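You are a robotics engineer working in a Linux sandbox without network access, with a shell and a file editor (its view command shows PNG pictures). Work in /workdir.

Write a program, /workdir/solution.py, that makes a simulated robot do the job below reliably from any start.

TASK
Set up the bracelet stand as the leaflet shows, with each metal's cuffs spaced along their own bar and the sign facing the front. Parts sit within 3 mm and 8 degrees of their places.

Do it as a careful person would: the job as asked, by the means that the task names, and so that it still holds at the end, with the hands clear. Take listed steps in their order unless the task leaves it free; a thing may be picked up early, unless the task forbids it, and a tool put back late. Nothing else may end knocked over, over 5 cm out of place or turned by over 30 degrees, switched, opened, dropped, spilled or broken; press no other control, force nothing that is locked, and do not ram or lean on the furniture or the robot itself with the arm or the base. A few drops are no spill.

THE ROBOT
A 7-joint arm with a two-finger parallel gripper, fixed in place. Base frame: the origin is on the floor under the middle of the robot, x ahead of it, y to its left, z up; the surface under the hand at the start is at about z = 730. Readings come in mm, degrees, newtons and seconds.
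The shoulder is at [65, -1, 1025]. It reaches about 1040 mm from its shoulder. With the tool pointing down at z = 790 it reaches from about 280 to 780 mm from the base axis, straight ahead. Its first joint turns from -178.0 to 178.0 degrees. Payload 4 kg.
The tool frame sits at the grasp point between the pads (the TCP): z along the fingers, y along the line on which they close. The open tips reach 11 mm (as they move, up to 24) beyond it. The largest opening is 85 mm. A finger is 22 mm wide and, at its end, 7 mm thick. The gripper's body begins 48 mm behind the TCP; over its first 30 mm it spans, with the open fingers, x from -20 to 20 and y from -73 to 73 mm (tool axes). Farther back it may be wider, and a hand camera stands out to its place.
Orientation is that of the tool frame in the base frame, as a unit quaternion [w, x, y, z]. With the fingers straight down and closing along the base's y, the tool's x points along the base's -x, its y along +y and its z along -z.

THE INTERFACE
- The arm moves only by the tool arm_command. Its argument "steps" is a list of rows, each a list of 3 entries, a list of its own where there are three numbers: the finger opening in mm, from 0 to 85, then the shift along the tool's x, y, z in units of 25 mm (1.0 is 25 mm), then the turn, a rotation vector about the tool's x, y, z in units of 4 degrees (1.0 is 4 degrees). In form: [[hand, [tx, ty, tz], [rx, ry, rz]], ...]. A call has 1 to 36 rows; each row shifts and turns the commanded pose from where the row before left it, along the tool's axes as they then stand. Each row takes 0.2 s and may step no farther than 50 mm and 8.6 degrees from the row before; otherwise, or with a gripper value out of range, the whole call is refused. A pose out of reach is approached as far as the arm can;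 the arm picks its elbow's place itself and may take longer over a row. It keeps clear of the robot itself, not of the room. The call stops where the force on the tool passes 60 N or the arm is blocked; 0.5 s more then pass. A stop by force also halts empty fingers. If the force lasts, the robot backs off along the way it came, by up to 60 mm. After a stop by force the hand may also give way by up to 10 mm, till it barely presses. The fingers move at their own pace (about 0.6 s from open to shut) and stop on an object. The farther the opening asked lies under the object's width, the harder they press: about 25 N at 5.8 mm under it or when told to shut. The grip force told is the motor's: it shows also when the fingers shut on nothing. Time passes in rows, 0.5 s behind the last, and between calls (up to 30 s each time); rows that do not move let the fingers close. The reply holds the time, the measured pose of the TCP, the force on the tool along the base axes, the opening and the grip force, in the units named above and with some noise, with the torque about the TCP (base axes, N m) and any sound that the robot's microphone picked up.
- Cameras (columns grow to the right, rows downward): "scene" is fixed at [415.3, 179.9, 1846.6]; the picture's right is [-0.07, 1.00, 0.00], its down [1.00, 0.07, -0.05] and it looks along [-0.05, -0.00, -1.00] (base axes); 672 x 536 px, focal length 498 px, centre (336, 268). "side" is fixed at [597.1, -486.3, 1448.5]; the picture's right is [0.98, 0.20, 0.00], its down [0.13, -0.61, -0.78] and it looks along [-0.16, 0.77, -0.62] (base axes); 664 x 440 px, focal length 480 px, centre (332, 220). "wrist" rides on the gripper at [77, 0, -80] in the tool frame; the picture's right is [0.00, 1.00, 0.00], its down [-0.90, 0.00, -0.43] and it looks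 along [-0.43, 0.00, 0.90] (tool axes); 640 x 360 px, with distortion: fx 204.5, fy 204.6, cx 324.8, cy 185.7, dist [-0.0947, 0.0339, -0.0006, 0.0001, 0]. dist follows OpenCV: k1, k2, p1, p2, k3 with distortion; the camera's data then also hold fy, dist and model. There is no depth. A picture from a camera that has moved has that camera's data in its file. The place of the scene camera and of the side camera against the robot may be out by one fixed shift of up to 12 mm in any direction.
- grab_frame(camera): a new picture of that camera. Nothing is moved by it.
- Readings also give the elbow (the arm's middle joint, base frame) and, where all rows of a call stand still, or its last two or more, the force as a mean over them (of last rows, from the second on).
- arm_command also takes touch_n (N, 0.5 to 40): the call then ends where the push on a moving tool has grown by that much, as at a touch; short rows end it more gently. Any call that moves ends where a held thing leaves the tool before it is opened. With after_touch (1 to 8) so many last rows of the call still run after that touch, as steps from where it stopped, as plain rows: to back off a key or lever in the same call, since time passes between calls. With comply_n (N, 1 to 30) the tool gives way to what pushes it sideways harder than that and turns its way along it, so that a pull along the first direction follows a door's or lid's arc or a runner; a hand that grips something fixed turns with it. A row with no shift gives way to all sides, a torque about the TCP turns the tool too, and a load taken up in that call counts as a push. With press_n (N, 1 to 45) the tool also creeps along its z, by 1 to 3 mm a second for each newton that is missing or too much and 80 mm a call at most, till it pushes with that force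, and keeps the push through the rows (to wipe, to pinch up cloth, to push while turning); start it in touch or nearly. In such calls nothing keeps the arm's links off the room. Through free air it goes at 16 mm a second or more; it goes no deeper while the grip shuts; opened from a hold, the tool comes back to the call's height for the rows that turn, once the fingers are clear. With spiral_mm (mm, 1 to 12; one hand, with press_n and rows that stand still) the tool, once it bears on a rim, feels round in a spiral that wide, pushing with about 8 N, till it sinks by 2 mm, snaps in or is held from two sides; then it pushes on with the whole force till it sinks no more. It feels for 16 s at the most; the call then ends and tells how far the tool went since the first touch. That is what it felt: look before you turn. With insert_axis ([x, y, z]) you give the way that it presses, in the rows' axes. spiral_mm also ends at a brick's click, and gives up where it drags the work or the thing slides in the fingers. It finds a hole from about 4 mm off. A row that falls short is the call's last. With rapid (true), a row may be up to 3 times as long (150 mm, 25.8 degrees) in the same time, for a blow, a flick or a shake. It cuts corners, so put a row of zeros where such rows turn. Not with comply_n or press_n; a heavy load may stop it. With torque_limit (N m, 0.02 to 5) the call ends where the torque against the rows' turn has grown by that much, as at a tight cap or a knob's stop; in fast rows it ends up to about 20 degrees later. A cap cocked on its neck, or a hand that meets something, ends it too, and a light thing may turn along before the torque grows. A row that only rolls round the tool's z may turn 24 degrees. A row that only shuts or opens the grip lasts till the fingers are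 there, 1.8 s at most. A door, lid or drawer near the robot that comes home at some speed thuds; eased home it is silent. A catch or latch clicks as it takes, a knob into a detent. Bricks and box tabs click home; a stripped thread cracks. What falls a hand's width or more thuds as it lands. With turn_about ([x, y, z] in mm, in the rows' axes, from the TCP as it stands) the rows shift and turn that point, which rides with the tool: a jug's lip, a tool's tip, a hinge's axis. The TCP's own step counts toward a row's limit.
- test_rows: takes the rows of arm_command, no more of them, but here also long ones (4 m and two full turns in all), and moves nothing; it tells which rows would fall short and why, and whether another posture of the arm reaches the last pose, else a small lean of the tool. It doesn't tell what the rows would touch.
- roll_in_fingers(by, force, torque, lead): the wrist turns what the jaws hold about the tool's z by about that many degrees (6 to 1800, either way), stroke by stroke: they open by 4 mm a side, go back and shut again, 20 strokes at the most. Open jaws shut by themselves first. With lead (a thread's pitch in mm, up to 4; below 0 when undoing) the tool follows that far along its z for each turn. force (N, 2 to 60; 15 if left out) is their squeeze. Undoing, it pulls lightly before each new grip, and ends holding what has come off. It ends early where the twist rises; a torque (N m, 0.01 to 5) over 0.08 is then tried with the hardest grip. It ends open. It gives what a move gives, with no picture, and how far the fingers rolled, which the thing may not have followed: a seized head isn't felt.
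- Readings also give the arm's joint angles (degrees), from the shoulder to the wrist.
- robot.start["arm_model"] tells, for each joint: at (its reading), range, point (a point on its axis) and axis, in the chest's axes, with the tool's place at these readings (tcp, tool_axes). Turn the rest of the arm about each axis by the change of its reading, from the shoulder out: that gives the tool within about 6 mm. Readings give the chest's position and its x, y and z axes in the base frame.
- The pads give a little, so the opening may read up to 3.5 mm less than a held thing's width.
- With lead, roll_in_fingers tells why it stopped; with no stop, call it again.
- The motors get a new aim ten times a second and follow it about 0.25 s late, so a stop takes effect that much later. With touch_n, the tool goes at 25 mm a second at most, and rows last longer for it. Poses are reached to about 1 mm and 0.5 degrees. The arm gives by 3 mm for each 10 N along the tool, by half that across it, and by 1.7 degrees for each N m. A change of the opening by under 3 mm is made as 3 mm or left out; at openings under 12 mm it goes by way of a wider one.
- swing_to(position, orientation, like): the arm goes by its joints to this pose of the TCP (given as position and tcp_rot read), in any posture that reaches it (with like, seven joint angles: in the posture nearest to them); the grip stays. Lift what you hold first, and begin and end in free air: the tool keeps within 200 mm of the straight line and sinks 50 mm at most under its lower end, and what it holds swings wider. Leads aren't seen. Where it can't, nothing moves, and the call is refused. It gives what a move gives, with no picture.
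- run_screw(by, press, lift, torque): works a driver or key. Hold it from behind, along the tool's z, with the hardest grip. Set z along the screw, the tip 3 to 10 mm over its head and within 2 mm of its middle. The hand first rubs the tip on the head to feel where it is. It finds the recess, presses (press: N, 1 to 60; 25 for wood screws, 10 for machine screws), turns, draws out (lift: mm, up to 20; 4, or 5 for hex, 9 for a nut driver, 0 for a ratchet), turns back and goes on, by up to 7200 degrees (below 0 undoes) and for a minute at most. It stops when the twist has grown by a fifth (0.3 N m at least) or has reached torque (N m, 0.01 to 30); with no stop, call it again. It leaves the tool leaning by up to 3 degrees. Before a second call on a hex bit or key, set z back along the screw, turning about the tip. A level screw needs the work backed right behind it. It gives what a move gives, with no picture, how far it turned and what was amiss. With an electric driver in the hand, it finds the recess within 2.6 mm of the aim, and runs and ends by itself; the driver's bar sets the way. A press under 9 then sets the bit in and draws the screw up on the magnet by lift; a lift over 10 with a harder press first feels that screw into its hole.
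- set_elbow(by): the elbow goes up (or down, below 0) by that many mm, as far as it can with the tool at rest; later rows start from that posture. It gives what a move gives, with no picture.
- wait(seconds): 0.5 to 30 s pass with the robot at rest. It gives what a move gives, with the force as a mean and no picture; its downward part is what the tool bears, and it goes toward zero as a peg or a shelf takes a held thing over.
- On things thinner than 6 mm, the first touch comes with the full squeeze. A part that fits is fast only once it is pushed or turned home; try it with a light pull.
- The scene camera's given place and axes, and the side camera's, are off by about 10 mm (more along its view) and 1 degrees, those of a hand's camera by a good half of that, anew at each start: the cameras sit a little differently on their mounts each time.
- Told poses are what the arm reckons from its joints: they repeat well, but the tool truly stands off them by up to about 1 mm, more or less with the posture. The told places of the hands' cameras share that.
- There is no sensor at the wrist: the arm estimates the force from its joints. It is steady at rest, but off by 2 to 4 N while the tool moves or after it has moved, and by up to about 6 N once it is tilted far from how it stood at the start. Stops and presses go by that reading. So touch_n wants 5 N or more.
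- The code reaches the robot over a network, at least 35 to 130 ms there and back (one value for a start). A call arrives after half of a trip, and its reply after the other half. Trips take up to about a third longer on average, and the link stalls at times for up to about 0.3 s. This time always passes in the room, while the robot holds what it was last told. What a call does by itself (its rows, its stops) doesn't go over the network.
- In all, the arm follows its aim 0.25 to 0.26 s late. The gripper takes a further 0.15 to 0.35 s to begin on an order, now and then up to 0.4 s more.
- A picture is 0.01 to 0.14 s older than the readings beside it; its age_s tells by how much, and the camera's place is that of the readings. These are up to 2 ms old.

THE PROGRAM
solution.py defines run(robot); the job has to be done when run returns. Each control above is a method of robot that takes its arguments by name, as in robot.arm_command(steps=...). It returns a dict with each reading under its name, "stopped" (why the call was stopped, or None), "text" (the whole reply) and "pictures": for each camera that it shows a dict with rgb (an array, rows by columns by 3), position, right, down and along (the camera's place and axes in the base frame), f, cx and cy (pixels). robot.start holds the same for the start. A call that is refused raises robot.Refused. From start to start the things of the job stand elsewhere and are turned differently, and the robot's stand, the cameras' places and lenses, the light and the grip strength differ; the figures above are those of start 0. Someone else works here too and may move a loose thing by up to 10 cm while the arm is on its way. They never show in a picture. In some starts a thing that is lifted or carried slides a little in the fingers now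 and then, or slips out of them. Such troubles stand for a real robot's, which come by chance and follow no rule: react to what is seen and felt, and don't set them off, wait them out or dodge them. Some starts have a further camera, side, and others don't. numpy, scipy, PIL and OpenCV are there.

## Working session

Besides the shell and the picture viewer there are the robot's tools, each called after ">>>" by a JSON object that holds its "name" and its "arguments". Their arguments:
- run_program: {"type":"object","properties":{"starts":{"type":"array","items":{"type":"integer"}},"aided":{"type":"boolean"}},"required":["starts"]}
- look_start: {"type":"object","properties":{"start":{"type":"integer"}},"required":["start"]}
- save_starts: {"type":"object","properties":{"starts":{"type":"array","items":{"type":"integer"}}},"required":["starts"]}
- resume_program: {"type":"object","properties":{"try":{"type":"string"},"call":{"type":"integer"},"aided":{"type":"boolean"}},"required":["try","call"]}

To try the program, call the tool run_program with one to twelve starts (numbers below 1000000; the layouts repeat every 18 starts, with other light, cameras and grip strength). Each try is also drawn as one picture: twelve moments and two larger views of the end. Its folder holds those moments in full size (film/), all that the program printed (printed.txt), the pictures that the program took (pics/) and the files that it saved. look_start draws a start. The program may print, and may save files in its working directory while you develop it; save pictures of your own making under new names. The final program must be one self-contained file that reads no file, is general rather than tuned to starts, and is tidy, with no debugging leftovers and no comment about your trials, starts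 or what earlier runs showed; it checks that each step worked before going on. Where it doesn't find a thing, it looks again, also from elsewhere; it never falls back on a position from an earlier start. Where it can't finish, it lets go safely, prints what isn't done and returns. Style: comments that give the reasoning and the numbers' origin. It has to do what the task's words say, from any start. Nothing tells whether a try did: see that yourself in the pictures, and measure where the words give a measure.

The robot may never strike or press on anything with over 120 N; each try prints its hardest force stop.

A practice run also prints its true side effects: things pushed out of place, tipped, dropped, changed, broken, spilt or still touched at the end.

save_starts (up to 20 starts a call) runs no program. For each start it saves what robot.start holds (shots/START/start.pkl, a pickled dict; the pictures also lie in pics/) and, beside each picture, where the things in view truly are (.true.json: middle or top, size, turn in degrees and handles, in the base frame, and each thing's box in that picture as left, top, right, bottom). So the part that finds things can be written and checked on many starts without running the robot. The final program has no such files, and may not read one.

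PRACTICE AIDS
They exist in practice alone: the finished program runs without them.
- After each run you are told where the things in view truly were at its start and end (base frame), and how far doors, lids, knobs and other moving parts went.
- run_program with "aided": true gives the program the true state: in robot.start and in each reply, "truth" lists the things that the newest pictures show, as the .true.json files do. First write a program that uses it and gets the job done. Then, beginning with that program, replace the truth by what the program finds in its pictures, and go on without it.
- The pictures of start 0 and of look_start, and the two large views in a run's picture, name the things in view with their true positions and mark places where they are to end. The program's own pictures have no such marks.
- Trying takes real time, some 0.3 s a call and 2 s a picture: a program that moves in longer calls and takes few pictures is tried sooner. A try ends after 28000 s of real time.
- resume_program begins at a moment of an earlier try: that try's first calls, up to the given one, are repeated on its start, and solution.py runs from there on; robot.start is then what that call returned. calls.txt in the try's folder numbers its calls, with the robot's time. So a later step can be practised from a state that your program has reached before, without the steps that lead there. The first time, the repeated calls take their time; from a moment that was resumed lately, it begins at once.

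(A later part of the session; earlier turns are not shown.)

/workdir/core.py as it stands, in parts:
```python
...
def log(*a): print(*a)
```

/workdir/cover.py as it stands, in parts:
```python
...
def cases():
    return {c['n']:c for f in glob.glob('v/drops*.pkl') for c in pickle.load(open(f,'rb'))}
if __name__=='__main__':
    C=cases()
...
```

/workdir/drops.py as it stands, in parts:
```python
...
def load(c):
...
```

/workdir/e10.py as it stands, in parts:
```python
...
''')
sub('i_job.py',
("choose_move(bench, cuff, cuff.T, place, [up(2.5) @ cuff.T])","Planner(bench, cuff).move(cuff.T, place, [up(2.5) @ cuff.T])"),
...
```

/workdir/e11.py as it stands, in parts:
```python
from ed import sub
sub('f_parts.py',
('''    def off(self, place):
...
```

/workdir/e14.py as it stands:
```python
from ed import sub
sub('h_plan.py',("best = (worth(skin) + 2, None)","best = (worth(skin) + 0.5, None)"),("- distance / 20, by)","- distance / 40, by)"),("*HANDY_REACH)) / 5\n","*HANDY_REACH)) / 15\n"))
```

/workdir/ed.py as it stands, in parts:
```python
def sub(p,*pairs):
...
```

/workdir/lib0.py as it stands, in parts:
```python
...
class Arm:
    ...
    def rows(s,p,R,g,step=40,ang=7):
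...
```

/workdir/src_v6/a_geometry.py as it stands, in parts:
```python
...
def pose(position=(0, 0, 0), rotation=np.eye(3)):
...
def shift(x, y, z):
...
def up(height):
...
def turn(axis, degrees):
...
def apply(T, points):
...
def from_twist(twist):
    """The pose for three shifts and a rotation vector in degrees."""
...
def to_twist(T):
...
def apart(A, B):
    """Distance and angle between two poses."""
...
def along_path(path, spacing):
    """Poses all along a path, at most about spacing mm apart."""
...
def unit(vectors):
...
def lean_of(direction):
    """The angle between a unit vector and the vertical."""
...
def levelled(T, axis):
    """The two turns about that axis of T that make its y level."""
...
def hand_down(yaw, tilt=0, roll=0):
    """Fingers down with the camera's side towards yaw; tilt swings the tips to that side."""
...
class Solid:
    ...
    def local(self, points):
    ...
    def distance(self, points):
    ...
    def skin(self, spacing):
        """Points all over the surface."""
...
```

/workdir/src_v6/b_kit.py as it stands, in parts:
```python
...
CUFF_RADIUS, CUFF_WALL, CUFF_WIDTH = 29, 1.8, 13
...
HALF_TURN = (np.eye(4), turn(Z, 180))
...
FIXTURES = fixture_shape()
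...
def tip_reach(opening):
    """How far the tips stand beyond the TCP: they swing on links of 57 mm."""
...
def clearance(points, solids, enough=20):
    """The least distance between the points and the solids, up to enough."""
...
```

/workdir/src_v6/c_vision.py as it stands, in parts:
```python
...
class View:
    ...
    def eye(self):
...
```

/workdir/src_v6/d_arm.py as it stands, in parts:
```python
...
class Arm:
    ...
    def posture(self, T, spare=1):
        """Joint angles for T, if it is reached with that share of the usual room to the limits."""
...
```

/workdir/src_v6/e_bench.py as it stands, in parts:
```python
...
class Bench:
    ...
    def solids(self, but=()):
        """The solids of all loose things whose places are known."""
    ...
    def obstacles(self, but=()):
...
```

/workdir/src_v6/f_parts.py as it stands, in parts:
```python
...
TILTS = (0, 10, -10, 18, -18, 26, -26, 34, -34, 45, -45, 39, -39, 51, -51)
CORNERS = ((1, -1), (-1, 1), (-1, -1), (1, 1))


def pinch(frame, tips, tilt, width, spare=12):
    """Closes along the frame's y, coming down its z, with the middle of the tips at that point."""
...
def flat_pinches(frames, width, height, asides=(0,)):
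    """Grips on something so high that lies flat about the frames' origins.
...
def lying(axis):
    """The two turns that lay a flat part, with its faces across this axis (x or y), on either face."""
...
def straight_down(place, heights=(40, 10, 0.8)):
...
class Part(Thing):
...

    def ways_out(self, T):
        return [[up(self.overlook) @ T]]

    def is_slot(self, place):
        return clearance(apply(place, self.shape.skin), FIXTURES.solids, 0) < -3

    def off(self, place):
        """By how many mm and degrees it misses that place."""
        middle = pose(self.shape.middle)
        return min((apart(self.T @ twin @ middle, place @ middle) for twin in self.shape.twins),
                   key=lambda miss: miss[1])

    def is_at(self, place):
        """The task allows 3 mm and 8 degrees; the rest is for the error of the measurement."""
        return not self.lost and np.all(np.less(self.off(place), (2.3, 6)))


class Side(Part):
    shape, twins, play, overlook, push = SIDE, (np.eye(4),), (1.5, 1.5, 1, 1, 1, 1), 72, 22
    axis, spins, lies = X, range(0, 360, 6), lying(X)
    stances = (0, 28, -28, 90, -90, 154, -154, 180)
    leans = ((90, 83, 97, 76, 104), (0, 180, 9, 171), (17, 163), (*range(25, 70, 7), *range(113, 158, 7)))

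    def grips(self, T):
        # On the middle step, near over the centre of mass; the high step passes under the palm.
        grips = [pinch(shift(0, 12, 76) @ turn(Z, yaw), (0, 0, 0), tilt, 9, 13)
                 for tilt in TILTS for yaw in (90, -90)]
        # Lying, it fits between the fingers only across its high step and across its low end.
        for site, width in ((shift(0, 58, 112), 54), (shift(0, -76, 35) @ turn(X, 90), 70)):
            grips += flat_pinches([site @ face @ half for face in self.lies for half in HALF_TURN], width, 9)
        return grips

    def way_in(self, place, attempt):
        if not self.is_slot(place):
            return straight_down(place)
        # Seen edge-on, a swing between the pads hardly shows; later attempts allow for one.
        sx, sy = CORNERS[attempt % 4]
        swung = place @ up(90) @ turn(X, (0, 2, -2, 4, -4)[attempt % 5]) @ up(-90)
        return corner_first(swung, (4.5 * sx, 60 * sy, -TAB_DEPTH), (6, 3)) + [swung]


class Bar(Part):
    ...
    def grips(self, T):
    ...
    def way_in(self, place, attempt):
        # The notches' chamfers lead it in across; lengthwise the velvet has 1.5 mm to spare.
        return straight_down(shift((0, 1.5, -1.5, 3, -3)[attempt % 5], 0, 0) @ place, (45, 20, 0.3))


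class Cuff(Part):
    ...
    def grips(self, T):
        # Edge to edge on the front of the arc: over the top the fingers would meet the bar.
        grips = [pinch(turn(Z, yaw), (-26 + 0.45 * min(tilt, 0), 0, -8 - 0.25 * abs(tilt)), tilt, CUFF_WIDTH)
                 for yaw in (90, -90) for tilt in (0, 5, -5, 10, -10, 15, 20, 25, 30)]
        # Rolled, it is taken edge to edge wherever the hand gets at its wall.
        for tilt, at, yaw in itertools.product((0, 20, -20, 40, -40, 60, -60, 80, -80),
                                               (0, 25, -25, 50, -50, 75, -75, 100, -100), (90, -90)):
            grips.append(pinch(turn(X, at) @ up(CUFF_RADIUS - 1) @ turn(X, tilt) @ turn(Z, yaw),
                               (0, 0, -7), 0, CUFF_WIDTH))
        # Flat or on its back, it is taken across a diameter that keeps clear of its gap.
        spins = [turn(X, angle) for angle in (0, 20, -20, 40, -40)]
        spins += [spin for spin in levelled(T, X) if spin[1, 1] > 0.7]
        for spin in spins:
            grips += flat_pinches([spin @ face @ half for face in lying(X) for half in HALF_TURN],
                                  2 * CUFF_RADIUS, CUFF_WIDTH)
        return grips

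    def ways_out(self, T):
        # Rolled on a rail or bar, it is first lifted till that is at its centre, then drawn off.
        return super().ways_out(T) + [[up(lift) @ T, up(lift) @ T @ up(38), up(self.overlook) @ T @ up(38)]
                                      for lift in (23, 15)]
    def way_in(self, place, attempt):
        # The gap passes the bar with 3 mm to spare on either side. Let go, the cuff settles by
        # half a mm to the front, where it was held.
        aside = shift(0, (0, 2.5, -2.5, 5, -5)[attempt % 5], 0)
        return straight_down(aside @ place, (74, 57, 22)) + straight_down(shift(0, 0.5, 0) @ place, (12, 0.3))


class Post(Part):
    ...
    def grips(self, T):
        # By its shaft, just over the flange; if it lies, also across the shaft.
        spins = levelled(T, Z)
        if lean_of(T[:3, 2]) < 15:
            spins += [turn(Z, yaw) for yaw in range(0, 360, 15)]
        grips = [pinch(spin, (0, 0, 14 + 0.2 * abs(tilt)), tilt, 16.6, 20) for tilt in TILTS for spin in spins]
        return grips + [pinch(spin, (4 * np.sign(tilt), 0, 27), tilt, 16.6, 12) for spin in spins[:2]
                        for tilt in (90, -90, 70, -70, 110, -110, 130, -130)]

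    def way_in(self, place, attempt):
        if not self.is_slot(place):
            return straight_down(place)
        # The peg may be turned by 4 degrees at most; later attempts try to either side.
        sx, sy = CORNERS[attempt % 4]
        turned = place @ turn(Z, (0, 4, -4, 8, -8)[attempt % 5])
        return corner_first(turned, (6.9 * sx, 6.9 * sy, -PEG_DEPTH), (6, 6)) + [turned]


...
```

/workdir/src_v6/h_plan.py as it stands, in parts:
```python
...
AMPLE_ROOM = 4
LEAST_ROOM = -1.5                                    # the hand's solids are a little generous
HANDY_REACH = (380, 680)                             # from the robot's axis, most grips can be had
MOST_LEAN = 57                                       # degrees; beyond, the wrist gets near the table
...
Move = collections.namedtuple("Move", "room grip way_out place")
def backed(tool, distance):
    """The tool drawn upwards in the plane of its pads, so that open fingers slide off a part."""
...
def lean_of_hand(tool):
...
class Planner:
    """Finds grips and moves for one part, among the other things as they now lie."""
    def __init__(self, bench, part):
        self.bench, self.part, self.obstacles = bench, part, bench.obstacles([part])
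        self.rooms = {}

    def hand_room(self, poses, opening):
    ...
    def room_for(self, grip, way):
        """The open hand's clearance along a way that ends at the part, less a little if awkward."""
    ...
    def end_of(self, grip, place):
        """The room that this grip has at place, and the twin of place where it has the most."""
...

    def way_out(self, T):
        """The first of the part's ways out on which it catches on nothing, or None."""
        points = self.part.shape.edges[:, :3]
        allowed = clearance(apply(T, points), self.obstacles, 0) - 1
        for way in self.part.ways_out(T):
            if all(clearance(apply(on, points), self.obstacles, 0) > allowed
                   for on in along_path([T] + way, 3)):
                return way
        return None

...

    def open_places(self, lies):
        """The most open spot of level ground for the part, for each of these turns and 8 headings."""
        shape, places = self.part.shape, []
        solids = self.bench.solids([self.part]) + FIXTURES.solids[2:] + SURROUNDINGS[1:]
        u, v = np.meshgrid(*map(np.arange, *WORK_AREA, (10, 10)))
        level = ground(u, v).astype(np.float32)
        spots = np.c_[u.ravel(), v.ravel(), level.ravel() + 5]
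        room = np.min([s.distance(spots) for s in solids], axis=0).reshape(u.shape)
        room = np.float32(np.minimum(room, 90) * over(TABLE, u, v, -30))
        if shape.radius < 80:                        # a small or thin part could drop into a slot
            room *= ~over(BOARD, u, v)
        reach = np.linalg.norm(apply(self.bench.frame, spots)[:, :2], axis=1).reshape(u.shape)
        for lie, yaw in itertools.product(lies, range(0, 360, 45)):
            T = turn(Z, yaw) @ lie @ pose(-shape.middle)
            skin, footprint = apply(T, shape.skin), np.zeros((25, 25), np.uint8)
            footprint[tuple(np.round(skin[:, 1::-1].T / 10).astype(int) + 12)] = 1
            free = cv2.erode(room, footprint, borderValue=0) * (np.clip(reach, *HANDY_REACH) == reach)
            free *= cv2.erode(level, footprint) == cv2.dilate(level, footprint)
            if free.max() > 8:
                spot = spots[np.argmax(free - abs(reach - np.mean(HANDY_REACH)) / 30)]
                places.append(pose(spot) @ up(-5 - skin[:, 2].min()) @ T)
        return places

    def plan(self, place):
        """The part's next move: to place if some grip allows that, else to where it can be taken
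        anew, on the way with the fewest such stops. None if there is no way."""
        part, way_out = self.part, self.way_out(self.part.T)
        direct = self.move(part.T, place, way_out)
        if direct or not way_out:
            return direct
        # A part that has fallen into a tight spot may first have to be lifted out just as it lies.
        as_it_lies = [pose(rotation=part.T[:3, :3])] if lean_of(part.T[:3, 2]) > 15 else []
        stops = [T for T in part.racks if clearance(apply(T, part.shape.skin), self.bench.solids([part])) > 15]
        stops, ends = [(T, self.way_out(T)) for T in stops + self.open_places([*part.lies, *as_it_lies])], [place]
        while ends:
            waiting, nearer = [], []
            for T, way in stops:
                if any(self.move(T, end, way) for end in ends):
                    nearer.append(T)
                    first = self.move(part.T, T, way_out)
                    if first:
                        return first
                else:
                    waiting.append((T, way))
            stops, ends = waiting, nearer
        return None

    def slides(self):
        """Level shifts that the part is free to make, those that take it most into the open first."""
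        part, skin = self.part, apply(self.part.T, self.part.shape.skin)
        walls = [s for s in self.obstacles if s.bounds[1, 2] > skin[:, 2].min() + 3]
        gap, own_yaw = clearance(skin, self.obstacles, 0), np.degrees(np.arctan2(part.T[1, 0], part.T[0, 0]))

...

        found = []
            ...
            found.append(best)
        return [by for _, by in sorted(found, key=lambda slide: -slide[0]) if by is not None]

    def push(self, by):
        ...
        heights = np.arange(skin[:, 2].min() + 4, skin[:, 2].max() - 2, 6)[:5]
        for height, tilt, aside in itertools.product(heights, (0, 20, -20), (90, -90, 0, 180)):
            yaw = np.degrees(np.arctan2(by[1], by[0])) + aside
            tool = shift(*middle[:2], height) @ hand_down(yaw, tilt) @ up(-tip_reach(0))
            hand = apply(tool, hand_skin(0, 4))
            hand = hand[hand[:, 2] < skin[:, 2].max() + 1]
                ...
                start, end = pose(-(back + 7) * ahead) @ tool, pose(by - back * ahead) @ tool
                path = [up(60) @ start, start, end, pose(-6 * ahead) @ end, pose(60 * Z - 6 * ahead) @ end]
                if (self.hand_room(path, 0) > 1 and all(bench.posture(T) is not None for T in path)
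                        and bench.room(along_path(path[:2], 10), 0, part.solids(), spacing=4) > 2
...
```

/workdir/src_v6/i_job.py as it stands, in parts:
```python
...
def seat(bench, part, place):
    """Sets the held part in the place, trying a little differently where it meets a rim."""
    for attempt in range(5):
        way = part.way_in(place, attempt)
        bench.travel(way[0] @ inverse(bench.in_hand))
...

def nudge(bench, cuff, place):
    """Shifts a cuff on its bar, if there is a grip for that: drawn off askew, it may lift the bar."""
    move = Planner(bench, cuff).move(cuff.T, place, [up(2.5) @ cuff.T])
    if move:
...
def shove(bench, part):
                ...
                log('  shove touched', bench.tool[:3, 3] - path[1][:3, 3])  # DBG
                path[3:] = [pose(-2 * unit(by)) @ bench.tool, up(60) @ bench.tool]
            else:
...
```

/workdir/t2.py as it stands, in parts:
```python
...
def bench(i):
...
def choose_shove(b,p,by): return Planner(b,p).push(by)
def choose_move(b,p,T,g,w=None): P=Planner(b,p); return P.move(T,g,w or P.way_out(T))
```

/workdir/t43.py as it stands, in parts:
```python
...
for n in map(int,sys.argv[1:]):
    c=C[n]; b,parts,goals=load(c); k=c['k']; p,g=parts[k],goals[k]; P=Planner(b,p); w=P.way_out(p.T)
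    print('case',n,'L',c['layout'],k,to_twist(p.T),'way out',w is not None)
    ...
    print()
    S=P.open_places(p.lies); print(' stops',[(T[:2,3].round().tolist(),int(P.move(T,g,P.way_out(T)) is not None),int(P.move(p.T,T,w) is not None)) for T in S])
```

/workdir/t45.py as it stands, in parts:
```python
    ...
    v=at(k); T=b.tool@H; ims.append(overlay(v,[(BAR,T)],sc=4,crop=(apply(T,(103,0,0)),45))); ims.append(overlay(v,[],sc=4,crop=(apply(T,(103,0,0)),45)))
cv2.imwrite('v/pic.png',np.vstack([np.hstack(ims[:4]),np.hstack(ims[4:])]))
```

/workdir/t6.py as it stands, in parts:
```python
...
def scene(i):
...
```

```bash
cd /workdir && cat > e15.py <<'E'
from ed import sub
sub('h_plan.py',
(('    def way_out(self, T):','    def open_places'),'''    def ways_out(self, T):
        """Paths on which the part at T catches on nothing: the first of its own ways or else, for
        each of 8 headings, the shortest that draws it level from under what is over it."""
        points, top = self.part.shape.edges[:, :3], up(self.part.overlook)
        allowed = clearance(apply(T, points), self.obstacles, 0) - 1

        def is_free(way):
            return all(clearance(apply(on, points), self.obstacles, 0) > allowed
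                       for on in along_path([T] + way, 3))

        def drawn(by):
            return [up(2) @ T, pose(by + 2 * Z) @ T, pose(by) @ top @ T]

        ways = [way for way in self.part.ways_out(T) if is_free(way)][:1]
        for ahead in map(heading, range(0, 360, 45)) if not ways else ():
            free = (drawn((far + 5) * ahead) for far in (5, 15, 25, 40, 60)      # 5 mm to spare
                    if is_free(drawn(far * ahead)) and is_free(drawn((far + 5) * ahead)))
            ways += itertools.islice(free, 1)
        return sorted(ways, key=lambda way: apart(way[-1], T)[0])

    def move(self, T, place, ways_out):
        """The first of the part's grips with ample room at T and at place, else the one with the most."""
        part, best = self.part, Move(LEAST_ROOM, None, None, None)
        for grip in part.grips(T) if ways_out else ():
            tool = T @ grip.T
            if (lean_of_hand(tool) > MOST_LEAN
                    or all(lean_of_hand(place @ twin @ grip.T) > MOST_LEAN for twin in part.twins)
                    or any(np.all(np.less(apart(tool, other), 9)) for other in part.failed)):
                continue
            room = self.room_for(grip, [backed(tool, by) for by in (part.overlook, 20, 0)])
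            if room > best.room:
                room_there, end = self.end_of(grip, place)
                room = min(room, room_there + part.snug)
            for way in ways_out:
                if room > best.room and self.bench.posture(way[-1] @ grip.T) is not None:
                    lifted = along_path([up(3) @ tool] + [on @ grip.T for on in way], 20)
                    room_out = self.hand_room([on for on in lifted if on[2, 3] > tool[2, 3] + 2.5], grip.width)
                    if min(room, room_out + 1) > best.room:
                        best = Move(min(room, room_out + 1), grip, way, end)
            if best.room > AMPLE_ROOM:
                break
        return best if best.grip else None

'''),
('''        part, way_out = self.part, self.way_out(self.part.T)
        direct = self.move(part.T, place, way_out)
        if direct or not way_out:''','''        part, ways_out = self.part, self.ways_out(self.part.T)
        direct = self.move(part.T, place, ways_out)
        if direct or not ways_out:'''),
('[(T, self.way_out(T)) for T in','[(T, self.ways_out(T)) for T in'),
('''            for T, way in stops:
                if any(self.move(T, end, way) for end in ends):
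                    nearer.append(T)
                    first = self.move(part.T, T, way_out)
                    if first:
                        return first
                else:
                    waiting.append((T, way))''','''            for T, ways in stops:
                if any(self.move(T, end, ways) for end in ends):
                    nearer.append(T)
                    first = self.move(part.T, T, ways_out)
                    if first:
                        return first
                else:
                    waiting.append((T, ways))'''),
)
# the level part of the way is made 3 mm up, and checked all along
sub('h_plan.py',
('return [up(2) @ T, pose(by + 2 * Z) @ T, pose(by) @ top @ T]','return [up(2.5) @ T, pose(by + 2.5 * Z) @ T, pose(by) @ top @ T]'),
('''                    lifted = along_path([up(3) @ tool] + [on @ grip.T for on in way], 20)
                    room_out = self.hand_room([on for on in lifted if on[2, 3] > tool[2, 3] + 2.5], grip.width)
                    if min(room, room_out + 1) > best.room:
                        best = Move(min(room, room_out + 1), grip, way, end)
''','''                    lifted = along_path([tool] + [on @ grip.T for on in way], 20)
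                    least = min(room, self.hand_room(lifted, grip.width) + 1)
                    if least > best.room:
                        best = Move(least, grip, way, end)
'''))
sub('i_job.py',('.move(cuff.T, place, [up(2.5) @ cuff.T])','.move(cuff.T, place, [[up(2.5) @ cuff.T]])'))
sub('f_parts.py',
('''        # The notches' chamfers lead it in across; lengthwise the velvet has 1.5 mm to spare.
        return straight_down(shift((0, 1.5, -1.5, 3, -3)[attempt % 5], 0, 0) @ place, (45, 20, 0.3))
''','''        # The notches' chamfers lead it in across; lengthwise the velvet has 1.5 mm to spare. Its
        # ends may be rolled by 5 degrees at most, and it rolls a little as the fingers close on it.
        along, roll = ((0, 0), (0, 8), (0, -8), (2, 0), (-2, 0), (0, 16), (0, -16))[attempt]
        return straight_down(shift(along, 0, 0) @ place @ turn(X, roll), (45, 20, 0.3))
'''),
('turn(X, (0, 2, -2, 4, -4)[attempt % 5])','turn(X, 2 * ASIDE[attempt])'),
('aside = shift(0, (0, 2.5, -2.5, 5, -5)[attempt % 5], 0)','aside = shift(0, 2.5 * ASIDE[attempt], 0)'),
('turn(Z, (0, 4, -4, 8, -8)[attempt % 5])','turn(Z, 4 * ASIDE[attempt])'),
('CORNERS = ((1, -1), (-1, 1), (-1, -1), (1, 1))\n','CORNERS = ((1, -1), (-1, 1), (-1, -1), (1, 1))\nASIDE = (0, 1, -1, 2, -2, 3, -3)                     # by how many steps each attempt is varied\n'),
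)
sub('i_job.py',('    for attempt in range(5):\n        way = part.way_in','    for attempt in range(len(ASIDE)):\n        way = part.way_in'))
E
python3 e15.py && sed -i 's/w or P.way_out(T))/[w] if w else P.ways_out(T))/' t2.py && sed -i 's/w=P.way_out(p.T)/W=P.ways_out(p.T); w=W[0] if W else None/; s/P.move(T,g,P.way_out(T))/P.move(T,g,P.ways_out(T))/; s/P.move(p.T,T,w)/P.move(p.T,T,W)/; s/.way out.,w is not None/"ways",len(W)/' t43.py && cat > extra.py <<'E'
from drops import *
out=[]
def add(n,layout,k,tw):
    b,parts,goals=scene(layout)
    for p,g in zip(parts[:k],goals): p.T=g
    parts[k].T=from_twist(np.array(tw)); out.append(dict(n=n,layout=layout,k=k,late=False,Ts=[p.T for p in parts]))
add(1000,6,13,[316.59,50.32,10.47,-3.59,-115.82,134.2])
add(1001,3,14,[-0.36,126.12,-4.53,67.32,29.64,-74.95])
add(1002,8,14,[285.73,-44.29,-1.73,63.54,85.66,46.05])
add(1003,8,14,[297.46,-46.52,-1.12,-11.33,102.77,-21.95])
pickle.dump(out,open('v/drops1000.pkl','wb'))
E
export OMP_NUM_THREADS=1; python3 build.py dbg.py x_run.py && python3 extra.py && (python3 t6.py 0 5 11 & python3 cover.py 1000 1001 1002 1003 72 86 87 275 241 149 37 79; wait)
```

```text
1000 L 6  c [[317, 50, 10, -4, -116, 134]] 3.6 4.4 1s
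0 s:4.8/10 s:4.9/0 b:4.7/0 b:4.7/0 b:4.7/0 c:4.5/0 c:4.5/0 c:4.5/0 c:4.5/0 c:4.5/0 c:4.5/0 c:4.5/0 c:4.5/0 c:4.4/0 p:4.1/0 r:4.7/0 r:4.9/0 sign:4.5/0 1
5 s:4.7/10 s:4.9/0 b:4.8/0 b:4.8/0 b:4.7/0 c:4.4/0 c:4.4/0 c:4.4/0 c:4.4/0 c:4.4/0 c:4.4/0 c:4.4/0 c:4.4/0 c:4.7/10 p:4.8/0 r:4.7/0 r:4.9/0 sign:4.6/0 1
11 s:4.7/10 s:4.9/0 b:4.8/0 b:4.8/0 b:4.8/0 c:4.4/0 c:4.4/0 c:4.4/0 c:4.4/0 c:4.4/0 c:4.3/0 c:4.4/0 c:4.3/0 c:4.7/5 p:4.4/0 r:4.7/0 r:4.3/18 sign:3.8/8 1
1001 L 3  FAIL p [[0, 126, -5, 67, 30, -75]]  5s
1002 L 8  FAIL p [[286, -44, -2, 64, 86, 46]] shove20 13s
1003 L 8  FAIL p [[297, -47, -1, -11, 103, -22]]  7s
72 L 17  FAIL c [[340, 22, 19, -171, -1, 1]] 4.5 4.5 shove15 3s
86 L 17  FAIL c [[310, 140, 11, -113, 101, -33]] 4.5 | c [[339, 129, 17, -5, -1, -5]] 4.5 4.4 4.4 30s
87 L 11  FAIL c [[275, 115, -12, 117, -20, 117]]  23s
275 L 3 late FAIL c [[275, 118, 7, -101, -42, -31]] 4.5 46s
241 L 8 late FAIL c [[232, -9, -12, 40, -83, 40]] 4.5 4.4 | p [[230, -1, -4, -64, -39, 73]] 1.7 4.8 1s
149 L 5  FAIL c [[352, 358, 1, -144, 14, -4]]  17s
37 L 2 late FAIL c [[38, 10, 6, -125, -5, -125]]  18s
79 L 1 late FAIL c [[67, 23, 6, -105, 37, 105]] 4.5 4.5 41s
```

```bash
cd /workdir && cat > show.py <<'E'
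from cover import *
def render(b,p,R,c,extra=(),half=130,px=330):
    im=np.full((px,px,3),255,np.uint8); pts=[];cols=[]
    for s in b.obstacles([p]):
        if s.distance(c[None])[0]<half*1.5 and s.radius<300:
            q=s.skin(1.3); pts.append(q); col=np.array([150,150,150]) if s not in FIXTURES.solids else np.array([120,170,200])
            n=s.local(q)/s.half; f=np.abs(n).argmax(1); cols.append(col*(0.7+0.15*f[:,None]))
    for s in p.solids(): q=s.skin(0.6); pts.append(q); n=s.local(q)/s.half; f=np.abs(n).argmax(1); cols.append(np.array([40,40,230])*(0.6+0.2*f[:,None]))
    for q in extra: pts.append(q); cols.append(np.tile([30,160,30],(len(q),1)))
    q=(np.vstack(pts)-c)@R; col=np.vstack(cols); o=np.argsort(q[:,2]); q,col=q[o],col[o]
    x=np.round(q[:,0]*px/2/half+px/2).astype(int); y=np.round(-q[:,1]*px/2/half+px/2).astype(int); k=(x>=0)&(y>=0)&(x<px-1)&(y<px-1)
    for dx in (0,1):
        for dy in (0,1): im[y[k]+dy,x[k]+dx]=col[k]
    return im
if __name__=='__main__':
    C=cases(); rows=[]
    for a in sys.argv[1:]:
        n=int(a); c=C[n]; b,parts,goals=load(c); p=parts[c['k']]; m=apply(p.T,p.shape.middle)
        ims=[render(b,p,R[:3,:3],m) for R in (np.eye(4),turn(Z,60)@turn(X,60))]
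        cv2.putText(ims[0],f"{n} L{c['layout']}",(5,20),0,0.6,(0,0,0),2); rows.append(np.hstack(ims))
    while len(rows)%2: rows.append(rows[0]*0+255)
    cv2.imwrite('v/pic.png',np.vstack([np.hstack(rows[k:k+2]) for k in range(0,len(rows),2)]))
E
export OMP_NUM_THREADS=1; python3 show.py 1001 1003 87 275 149 37 79 72
```

```text
(no output)
```

View /workdir/v/pic.png

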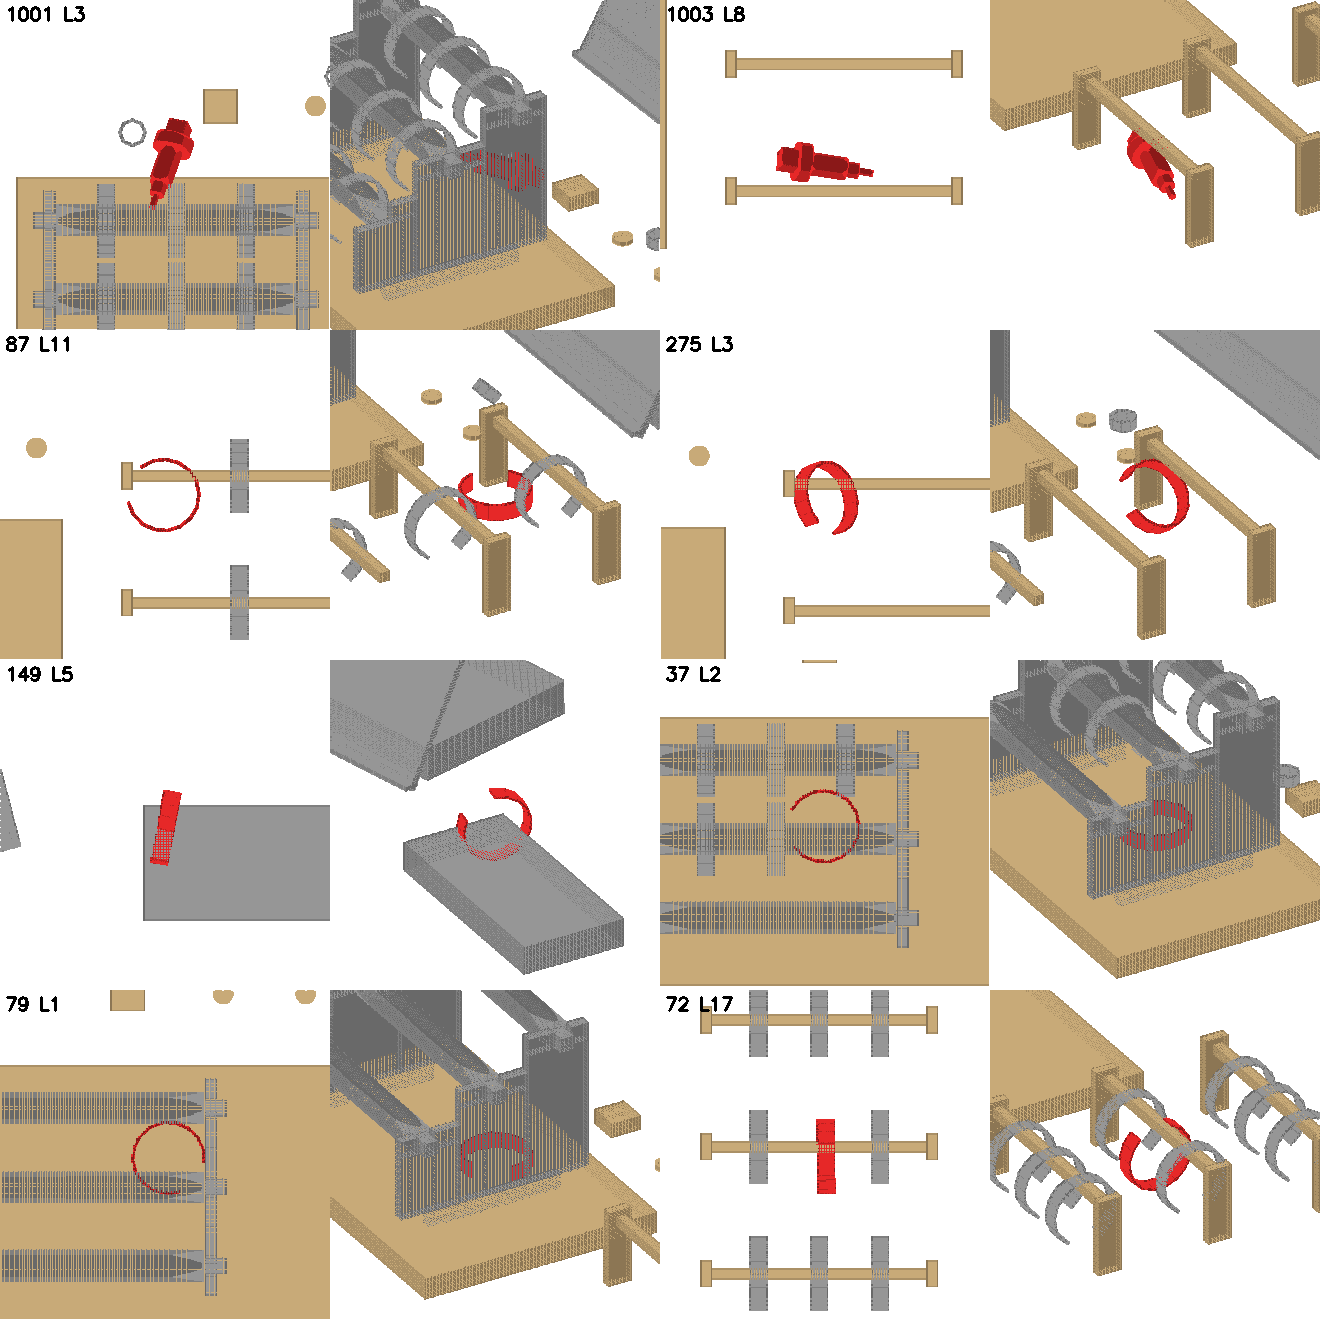

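```bash
cd /workdir && cat > e16.py <<'E'
from ed import sub
sub('h_plan.py',('for far in (5, 15, 25, 40, 60)      # 5 mm to spare','for far in (5, 15, 25, 40, 60, 85, 115)  # 5 mm to spare'))
sub('f_parts.py',
('''            grips += flat_pinches([spin @ face @ half for face in lying(X) for half in HALF_TURN],
                                  2 * CUFF_RADIUS, CUFF_WIDTH)
        return grips
''','''            grips += flat_pinches([spin @ face @ half for face in lying(X) for half in HALF_TURN],
                                  2 * CUFF_RADIUS, CUFF_WIDTH)
        # Hemmed in, by its wall, which bends by 2.3 mm over the width of a pad.
        frames = [turn(X, at) @ shift(0, CUFF_RADIUS - 2, 0) @ face @ half
                  for at in range(-30, 211, 20) for face in lying(X) for half in HALF_TURN]
        return grips + flat_pinches(frames, CUFF_WALL + 2.3, CUFF_WIDTH)
'''),
('''        # By its shaft, just over the flange; if it lies, also across the shaft.
        spins = levelled(T, Z)
        if lean_of(T[:3, 2]) < 15:
            spins += [turn(Z, yaw) for yaw in range(0, 360, 15)]
        grips = [pinch(spin, (0, 0, 14 + 0.2 * abs(tilt)), tilt, 16.6, 20) for tilt in TILTS for spin in spins]
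        return grips + [pinch(spin, (4 * np.sign(tilt), 0, 27), tilt, 16.6, 12) for spin in spins[:2]
                        for tilt in (90, -90, 70, -70, 110, -110, 130, -130)]
''','''        # By its shaft, just over the flange.
        level = levelled(T, Z)
        spins = level + [turn(Z, yaw) for yaw in range(0, 360, 15) if lean_of(T[:3, 2]) < 15]
        grips = [pinch(spin, (0, 0, 14 + 0.2 * abs(tilt)), tilt, 16.6, 20) for tilt in TILTS for spin in spins]
        # Lying, also across its shaft or flange, and from aside: both are round.
        for aside, (z, width), tilt in itertools.product((0, 12, -12, 24, -24), ((24, 16.6), (5, 29.2)), TILTS[::2]):
            grips += [pinch(spin @ turn(Z, aside), (3 * s, 0, z), s * (90 + way * tilt), width, 9)
                      for spin in level for s in (1, -1) for way in (1, -1)]
        return grips
'''))
E
export OMP_NUM_THREADS=1; python3 e16.py && python3 build.py dbg.py x_run.py && (python3 cover.py 1001 1002 1003 4:280:7 > v/c1.txt & python3 cover.py 72 86 87 275 241 149 37 79 > v/c2.txt; wait); cat v/c2.txt; cut -c1-100 v/c1.txt
```

```text
72 L 17  FAIL c [[340, 22, 19, -171, -1, 1]] 4.5 4.5 shove15 3s
86 L 17  FAIL c [[310, 140, 11, -113, 101, -33]] 4.5 | c [[339, 129, 17, -5, -1, -5]] 4.5 4.4 4.4 53s
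87 L 11  c [[275, 115, -12, 117, -20, 117]] 0.5 4.3 4.3 18s
275 L 3 late FAIL c [[275, 118, 7, -101, -42, -31]] 4.5 94s
241 L 8 late FAIL c [[232, -9, -12, 40, -83, 40]] 4.5 4.4 | p [[230, -1, -4, -64, -39, 73]] 3.9 2s
149 L 5  FAIL c [[352, 358, 1, -144, 14, -4]]  32s
37 L 2 late FAIL c [[38, 10, 6, -125, -5, -125]]  32s
79 L 1 late FAIL c [[67, 23, 6, -105, 37, 105]] 4.5 4.5 79s
1001 L 3  p [[0, 126, -5, 67, 30, -75]] -1.2 4.2 2s
1002 L 8  FAIL p [[286, -44, -2, 64, 86, 46]] shove20 24s
1003 L 8  FAIL p [[297, -47, -1, -11, 103, -22]]  12s
4 L 13  p [[111, 274, -11, -38, 98, -40]] 3.5 4.1 3s
11 L 2  p [[252, 87, -2, -13, -114, 76]] 4.1 4.1 2s
18 L 16  p [[122, -146, -14, 0, 0, 11]] 4.5 0s
25 L 9  p [[-130, 234, -14, 0, 0, 15]] 4.6 0s
32 L 15  p [[93, 228, -11, -70, 74, 2]] 4.3 4.1 2s
39 L 17 late p [[161, -72, 16, 71, 82, -57]] 4.1 0s
46 L 9  p [[-147, 237, -12, -19, -93, -41]] 4.6 4.3 2s
53 L 13  p [[56, 224, -11, 60, 102, 85]] 4.7 -1.5 2s
60 L 3  p [[-27, 233, -11, 112, -16, -73]] 2.3 0s
67 L 14  p [[247, 205, -11, 43, 96, 43]] 4.6 4.2 2s
74 L 3  p [[17, 174, -5, 0, 0, 6]] 4.7 0s
81 L 1 late p [[169, -74, 16, 102, 28, -43]] 4.4 4.1 3s
88 L 9 late p [[-126, 206, -13, 69, 55, -84]] 4.6 0s
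95 L 8  p [[240, -35, -5, 0, 0, 13]] 4.5 0s
102 L 7  p [[-155, 206, -13, 68, -44, 36]] 4.0 0s
109 L 9  p [[-60, 218, -11, -87, -85, -91]] 4.6 4.2 2s
116 L 4  p [[220, -163, -11, 43, 101, 62]] 4.3 4.3 1s
123 L 0 late p [[159, -47, 13, 0, 0, -87]] 4.5 0s
130 L 13  p [[82, 156, -5, 0, 0, 14]] 4.7 0s
137 L 8 late p [[159, -62, 16, 95, -47, -45]] 4.7 4.1 2s
144 L 5  p [[-18, 171, -5, 0, 0, -13]] 4.8 0s
151 L 13  p [[78, 168, -5, 0, 0, 17]] 4.7 0s
158 L 7 late p [[163, -15, 16, -49, -128, -111]] 4.1 4.8 1s
165 L 10  p [[207, 126, -2, 117, -3, -83]] 4.5 4.1 2s
172 L 6  p [[216, 186, -2, -66, -87, 60]] 4.1 0s
179 L 17  p [[166, 122, -5, 62, 2, 0]] 4.2 4.8 1s
186 L 0  p [[189, 109, -2, 98, -70, -89]] -1.0 4.1 2s
193 L 11  p [[-151, 243, -11, 122, -58, 109]] -1.1 4.6 1s
200 L 0 late p [[172, 0, 16, -118, -54, 104]] 4.4 4.2 2s
214 L 0  p [[400, 206, -11, 121, -26, -95]] shove110 4.2 9s
221 L 6  p [[223, 203, -11, -105, -22, -52]] 4.4 4.1 3s
228 L 11  p [[-169, 233, -11, -31, 97, 6]] 4.2 4.1 3s
235 L 12  p [[-62, 204, -11, -102, 2, -4]] 4.6 4.1 2s
242 L 13  p [[65, 161, -5, 0, -65, 7]] 4.5 1s
249 L 12 late p [[228, -77, -2, 49, -99, 63]] 3.5 0.0 3s
256 L 7  p [[-140, 228, -12, -91, -20, 1]] 4.9 3.2 2s
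263 L 15  p [[33, 214, -11, -60, -85, 34]] -0.5 4.8 1s
270 L 10 late p [[131, 156, -2, 103, -11, -31]] 4.8 2.7 4.8 4s
```

```bash
cd /workdir && cat > slips.py <<'E'
import glob,re,sys
for f in sorted(glob.glob('runs/*/log.txt')):
    if f.split('/')[1][:3]<sys.argv[1]: continue
    L=open(f).read().split('\n'); last=''; drop=False
    for l in L:
        if 'DROP' in l: drop=True
        if ' at [' in l and 'still' not in l: last=l; drop=False
        if 'slipped' in l and not drop:
            print(f.split('/')[1],re.sub(' +',' ',last.split('moved')[0])[:70],'->',re.sub(' +',' ',l.split('fingers')[1]))
E
python3 slips.py 000; ls runs | wc -l
```

```text
013_start10 [55] side room 4.8 at [-377.26 70.38 -4.52 0.28 0.38 0.09]  -> 
013_start10 [197] post room 4.8 at [197.93 207.8 -13.73 -0.46 0.23 90. ]  -> 
014_start19 [69] side at [-376.99 69.74 -4.92 -0.1 0.06 -0.06]  ->  [-377.27 81.76 145.07] 189.2
014_start26 [194] aluminium cuff at [334.82 -69.89 17.16 -0.04 -0.06 -0.13]  ->  [335.33 -95.85 162.61] 433.2
014_start30 [356] copper cuff at [382.72 130.11 17.33 0.03 0.81 -0.35]  ->  [382.67 103.98 86.3 ] 698.3
014_start30 [386] copper cuff at [383.11 129.91 17.5 -28.41 0.63 -1.4 ]  ->  [352.26 -15.95 129.63] 790.1
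015_start34 [167] bar at [-277.32 60.33 -6.16 2.86 2.91 89.93]  ->  [-276.21 85.88 35.26] 424.8
016_start45 [245] bar at [-277.31 60.27 -6.37 0.53 0.99 89.94]  ->  [-277.82 85.54 46.36] 591.5
016_start48 [80] side at [-328.91 69.57 -4.93 -0.08 0.08 0.05]  ->  [-329.12 77.71 140.19] 210.5
018_start0 [293] bar at [-169.71 60.51 -5.96 2.87 2.96 88.24]  ->  [-167.86 114.97 41.63] 487.2
019_start11 [109] bar at [-222.39 60.39 -6.12 3.05 3.27 89.91]  ->  [-222.43 85.4 186.01] 246.0
020_start6 [90] bar at [-167.2 60.18 -5.53 -2.72 -2.98 89.9 ]  ->  [-166.25 110.46 150.25] 205.2
020_start6 [160] bar at [-277.14 60.08 -6.36 0.1 0.3 90. ]  ->  [-277.65 86. 39.97] 329.0
020_start6 [414] copper cuff at [383.62 130.11 17.56 -1.39 -1.3 0.33]  ->  [272.07 71.3 192.67] 799.3
73
```

```bash
cd /workdir && cat > e17.py <<'E'
from ed import sub
sub('h_plan.py',
('''        self.rooms = {}
''','''        self.rooms = {}
'''),
('    def move(self, T, place, ways_out):','    def move(self, T, place, ways_out, least=LEAST_ROOM):'),
('part, best = self.part, Move(LEAST_ROOM, None, None, None)','part, best = self.part, Move(least, None, None, None)'),
('''                    least = min(room, self.hand_room(lifted, grip.width) + 1)
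                    if least > best.room:
                        best = Move(least, grip, way, end)
''','''                    room_out = min(room, self.hand_room(lifted, grip.width) + 1)
                    if room_out > best.room:
                        best = Move(room_out, grip, way, end)
'''),
(('    def plan(self, place):','    def slides'),'''    def plan(self, place):
        """The part's next move: to place if some grip allows that, else to where it can be taken
        anew, on the way with the fewest such stops. None if there is no way."""
        part, ways_out = self.part, self.ways_out(self.part.T)
        direct = self.move(part.T, place, ways_out, FAIR_ROOM)
        if direct or not ways_out:
            return direct
        # A part that has fallen into a tight spot may first have to be lifted out just as it lies.
        as_it_lies = [pose(rotation=part.T[:3, :3])] if lean_of(part.T[:3, 2]) > 15 else []
        racks = [T for T in part.racks if clearance(apply(T, part.shape.skin), self.bench.solids([part])) > 15]
        all_stops = [(T, self.ways_out(T)) for T in racks + self.open_places([*part.lies, *as_it_lies])]
        for least in (FAIR_ROOM, LEAST_ROOM):
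            stops, ends = all_stops, [place]
            while ends:
                first = next(filter(None, (self.move(part.T, end, ways_out, least) for end in ends)), None)
                if first:
                    return first
                leads_on = [any(self.move(T, end, ways, least) for end in ends) for T, ways in stops]
                ends = [T for (T, _), leads in zip(stops, leads_on) if leads]
                stops = [stop for stop, leads in zip(stops, leads_on) if not leads]
        return None

'''),
('LEAST_ROOM = -1.5  ','FAIR_ROOM = 0.7                                      # with less, a further stop is the safer way\nLEAST_ROOM = -1.5  '),
('''        return [by for _, by in sorted(found, key=lambda slide: -slide[0]) if by is not None]
''','''        found = [by for _, by in sorted(found, key=lambda slide: -slide[0]) if by is not None]
        return found + [by / 2 for by in found if np.linalg.norm(by) > 25]
'''),
('itertools.product(heights, (0, 20, -20), (90, -90, 0, 180))','itertools.product(heights, (0, 20, -20, 40, -40, 52, -52), (90, -90, 0, 180))'),
('''                path = [up(60) @ start, start, end, pose(-6 * ahead) @ end, pose(60 * Z - 6 * ahead) @ end]
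''','''                off = pose(-6 * ahead) @ end
                path = [start @ up(-80), start, end, off, off @ up(-80)]
'''),
('''            tool = shift(*middle[:2], height) @ hand_down(yaw, tilt) @ up(-tip_reach(0))
''','''            corner = 11 * np.sin(np.radians(abs(tilt)))      # so far a corner of the tips is under their middle
            tool = shift(*middle[:2], height + corner) @ hand_down(yaw, tilt) @ up(-tip_reach(0))
'''),
)
sub('i_job.py',('path[3:] = [pose(-2 * unit(by)) @ bench.tool, up(60) @ bench.tool]','path[3:] = [pose(-2 * unit(by)) @ bench.tool @ up(-back) for back in (0, 80)]'))
E
export OMP_NUM_THREADS=1; python3 e17.py && python3 build.py dbg.py x_run.py && (timeout 560 python3 cover.py 1001 1002 1003 53 186 193 249 6:280:7 > v/c1.txt & timeout 560 python3 cover.py 2:280:7 3:280:7 > v/c2.txt; wait); echo; grep -c . v/c2.txt; grep -E "FAIL|shove| -[01]\.| 0\." v/c2.txt | cut -c1-150; head -7 v/c1.txt;  grep -c . v/c1.txt; tail -n +8 v/c1.txt | grep -E "FAIL|shove| -[01]\.| 0\."| cut -c1-120
```

```text
18
2 L 15  c [[353, 31, 17, 63, 1, 2]] -0.9 26s
37 L 2 late FAIL c [[38, 10, 6, -125, -5, -125]]  58s
51 L 6  c [[305, -68, 18, 41, 6, 23]] -0.6 25s
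72 L 17  FAIL c [[340, 22, 19, -171, -1, 1]] 4.5 4.5 shove15 3s
79 L 1 late FAIL c [[67, 23, 6, -105, 37, 105]] 4.5 4.5 137s
86 L 17  FAIL c [[310, 140, 11, -113, 101, -33]] 4.5 | c [[339, 129, 17, -5, -1, -5]] 4.5 4.4 4.4 96s
107 L 1  c [[387, 28, 18, -103, -11, 12]] 4.5 shove10 3.5 4.3 4.4 143s
121 L 4 late c [[298, 129, 17, -57, 6, -13]] -0.6 4.7 | c [[281, 130, 17, -9, -1, -16]] 4.5 4.5 3.6 26s
1001 L 3  p [[0, 126, -5, 67, 30, -75]] -1.2 4.2 6s
1002 L 8  FAIL p [[286, -44, -2, 64, 86, 46]] shove30 shove15 43s
1003 L 8  p [[297, -47, -1, -11, 103, -22]] shove20 -0.5 2.5 25s
53 L 13  p [[56, 224, -11, 60, 102, 85]] 4.7 4.1 4.7 8s
186 L 0  p [[189, 109, -2, 98, -70, -89]] -1.0 4.1 9s
193 L 11  p [[-151, 243, -11, 122, -58, 109]] 4.5 4.1 4.6 8s
249 L 12 late p [[228, -77, -2, 49, -99, 63]] 3.5 4.1 4.7 8s
36
27 L 0  sign [[-247, -86, -15, -90, -3, 3]] shove110 4.2 4.3 4.6 39s
55 L 17 late sign [[-65, -124, -14, 102, -4, -5]] -1.4 4.2 4.6 25s
69 L 0  FAIL sign [[-238, -115, -9, 110, -1, -1]]  27s
139 L 7 late FAIL sign [[17, -122, -13, 105, 1, 2]]  24s
160 L 1 late FAIL sign [[-62, -120, -12, 105, 2, 2]]  26s
167 L 13  sign [[-231, -88, -15, -90, 0, 0]] shove110 4.2 4.2 4.6 34s
174 L 6 late FAIL sign [[-10, -122, -13, 104, -2, -3]]  25s
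188 L 7 late c [[56, -62, 46, 0, 0, 9]] nudge | FAIL sign [[5, -159, -24, -72, -1, 0]]  28s
```

```bash
cd /workdir && cat > t44.py <<'E'
from cover import *
C=cases()
for n in map(int,sys.argv[1:]):
    c=C[n]; b,parts,goals=load(c); k=c['k']; p,g=parts[k],goals[k]; P=Planner(b,p); t=time.time(); W=P.ways_out(p.T)
    print('case',n,'L',c['layout'],k,to_twist(p.T),'ways',[(len(w),(w[-1]-p.T)[:3,3].round()) for w in W],round(time.time()-t,1))
    res=[]
    for i,gr in enumerate(p.grips(p.T)):
        tool=p.T@gr.T
        if lean_of_hand(tool)<57 and W:
            r=P.room_for(gr,[backed(tool,by) for by in (p.overlook,20,0)])
            if r>-1.5:
                out=max(P.hand_room(along_path([tool]+[on@gr.T for on in w],20),gr.width) for w in W)
                res.append((min(r,out+1),f'#{i} w{gr.width:.0f} l{lean_of_hand(tool):.0f} {r:.1f}/{out:.1f}/{P.end_of(gr,g)[0]:.1f}'))
    print('  ',len(res),' | '.join(s for _,s in sorted(res,reverse=True)[:8]),round(time.time()-t,1))
E
export OMP_NUM_THREADS=1; python3 t44.py 2 51 121 107 86 275 69 139
```

```text
case 2 L 15 7 [352.8  31.   17.4  62.8   0.8   2.1] ways [(3, array([  1., -34.,  79.]))] 0.0
   32 #52 w13 l17 0.5/3.8/-inf | #34 w13 l37 0.2/5.0/-inf | #53 w13 l17 0.2/3.8/-inf | #35 w13 l37 -0.2/5.0/-inf | #88 w13 l3 -0.3/2.8/-inf | #94 w13 l2 -0.3/0.9/-inf | #129 w13 l28 -0.4/2.2/-inf | #128 w13 l28 -0.5/2.2/-inf 0.7
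case 51 L 6 7 [304.6 -68.   17.8  40.9   6.   23. ] ways [(3, array([  9., -23.,  91.]))] 0.0
   31 #97 w13 l51 0.3/2.7/-inf | #96 w13 l51 -0.2/2.7/-inf | #93 w13 l26 -0.4/0.2/-inf | #133 w13 l31 -0.6/0.4/-0.5 | #124 w13 l3 -0.6/-0.5/3.2 | #125 w13 l3 -0.7/-0.5/-inf | #92 w13 l26 -0.7/0.2/-inf | #15 w13 l21 -0.8/-0.5/3.6 0.8
case 121 L 4 7 [298.  128.8  17.3 -56.9   6.  -13.3] ways [(3, array([ 7., 31., 83.]))] 0.0
   3 #108 w13 l3 -0.6/-0.6/-inf | #104 w13 l3 -0.6/-0.3/-inf | #144 w13 l23 -1.4/-0.3/-inf 0.7
case 107 L 1 9 [ 387.4   28.4   17.5 -103.3  -11.1   11.9] ways [(3, array([-9., 36., 53.]))] 0.0
   0  0.5
case 86 L 17 6 [ 309.8  140.2   10.6 -112.6  100.6  -32.9] ways [(3, array([-7.,  7., 62.])), (3, array([ 7.,  7., 62.])), (3, array([ 0., 10., 62.]))] 0.2
   0  1.0
case 275 L 3 12 [ 274.9  118.3    7.4 -101.   -42.1  -31.5] ways [(3, array([  0., -30.,  62.])), (3, array([ 32., -32.,  62.])), (3, array([ 0., 65., 62.])), (3, array([46., 46., 62.]))] 0.2
   0  1.9
case 69 L 0 17 [-238.  -115.4   -9.5  110.    -0.5   -0.8] ways [(1, array([ 0.,  0., 55.]))] 0.0
   0  0.4
case 139 L 7 17 [  17.3 -122.3  -12.9  104.6    1.4    1.8] ways [(1, array([ 0.,  0., 55.]))] 0.0
   0  0.4
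```

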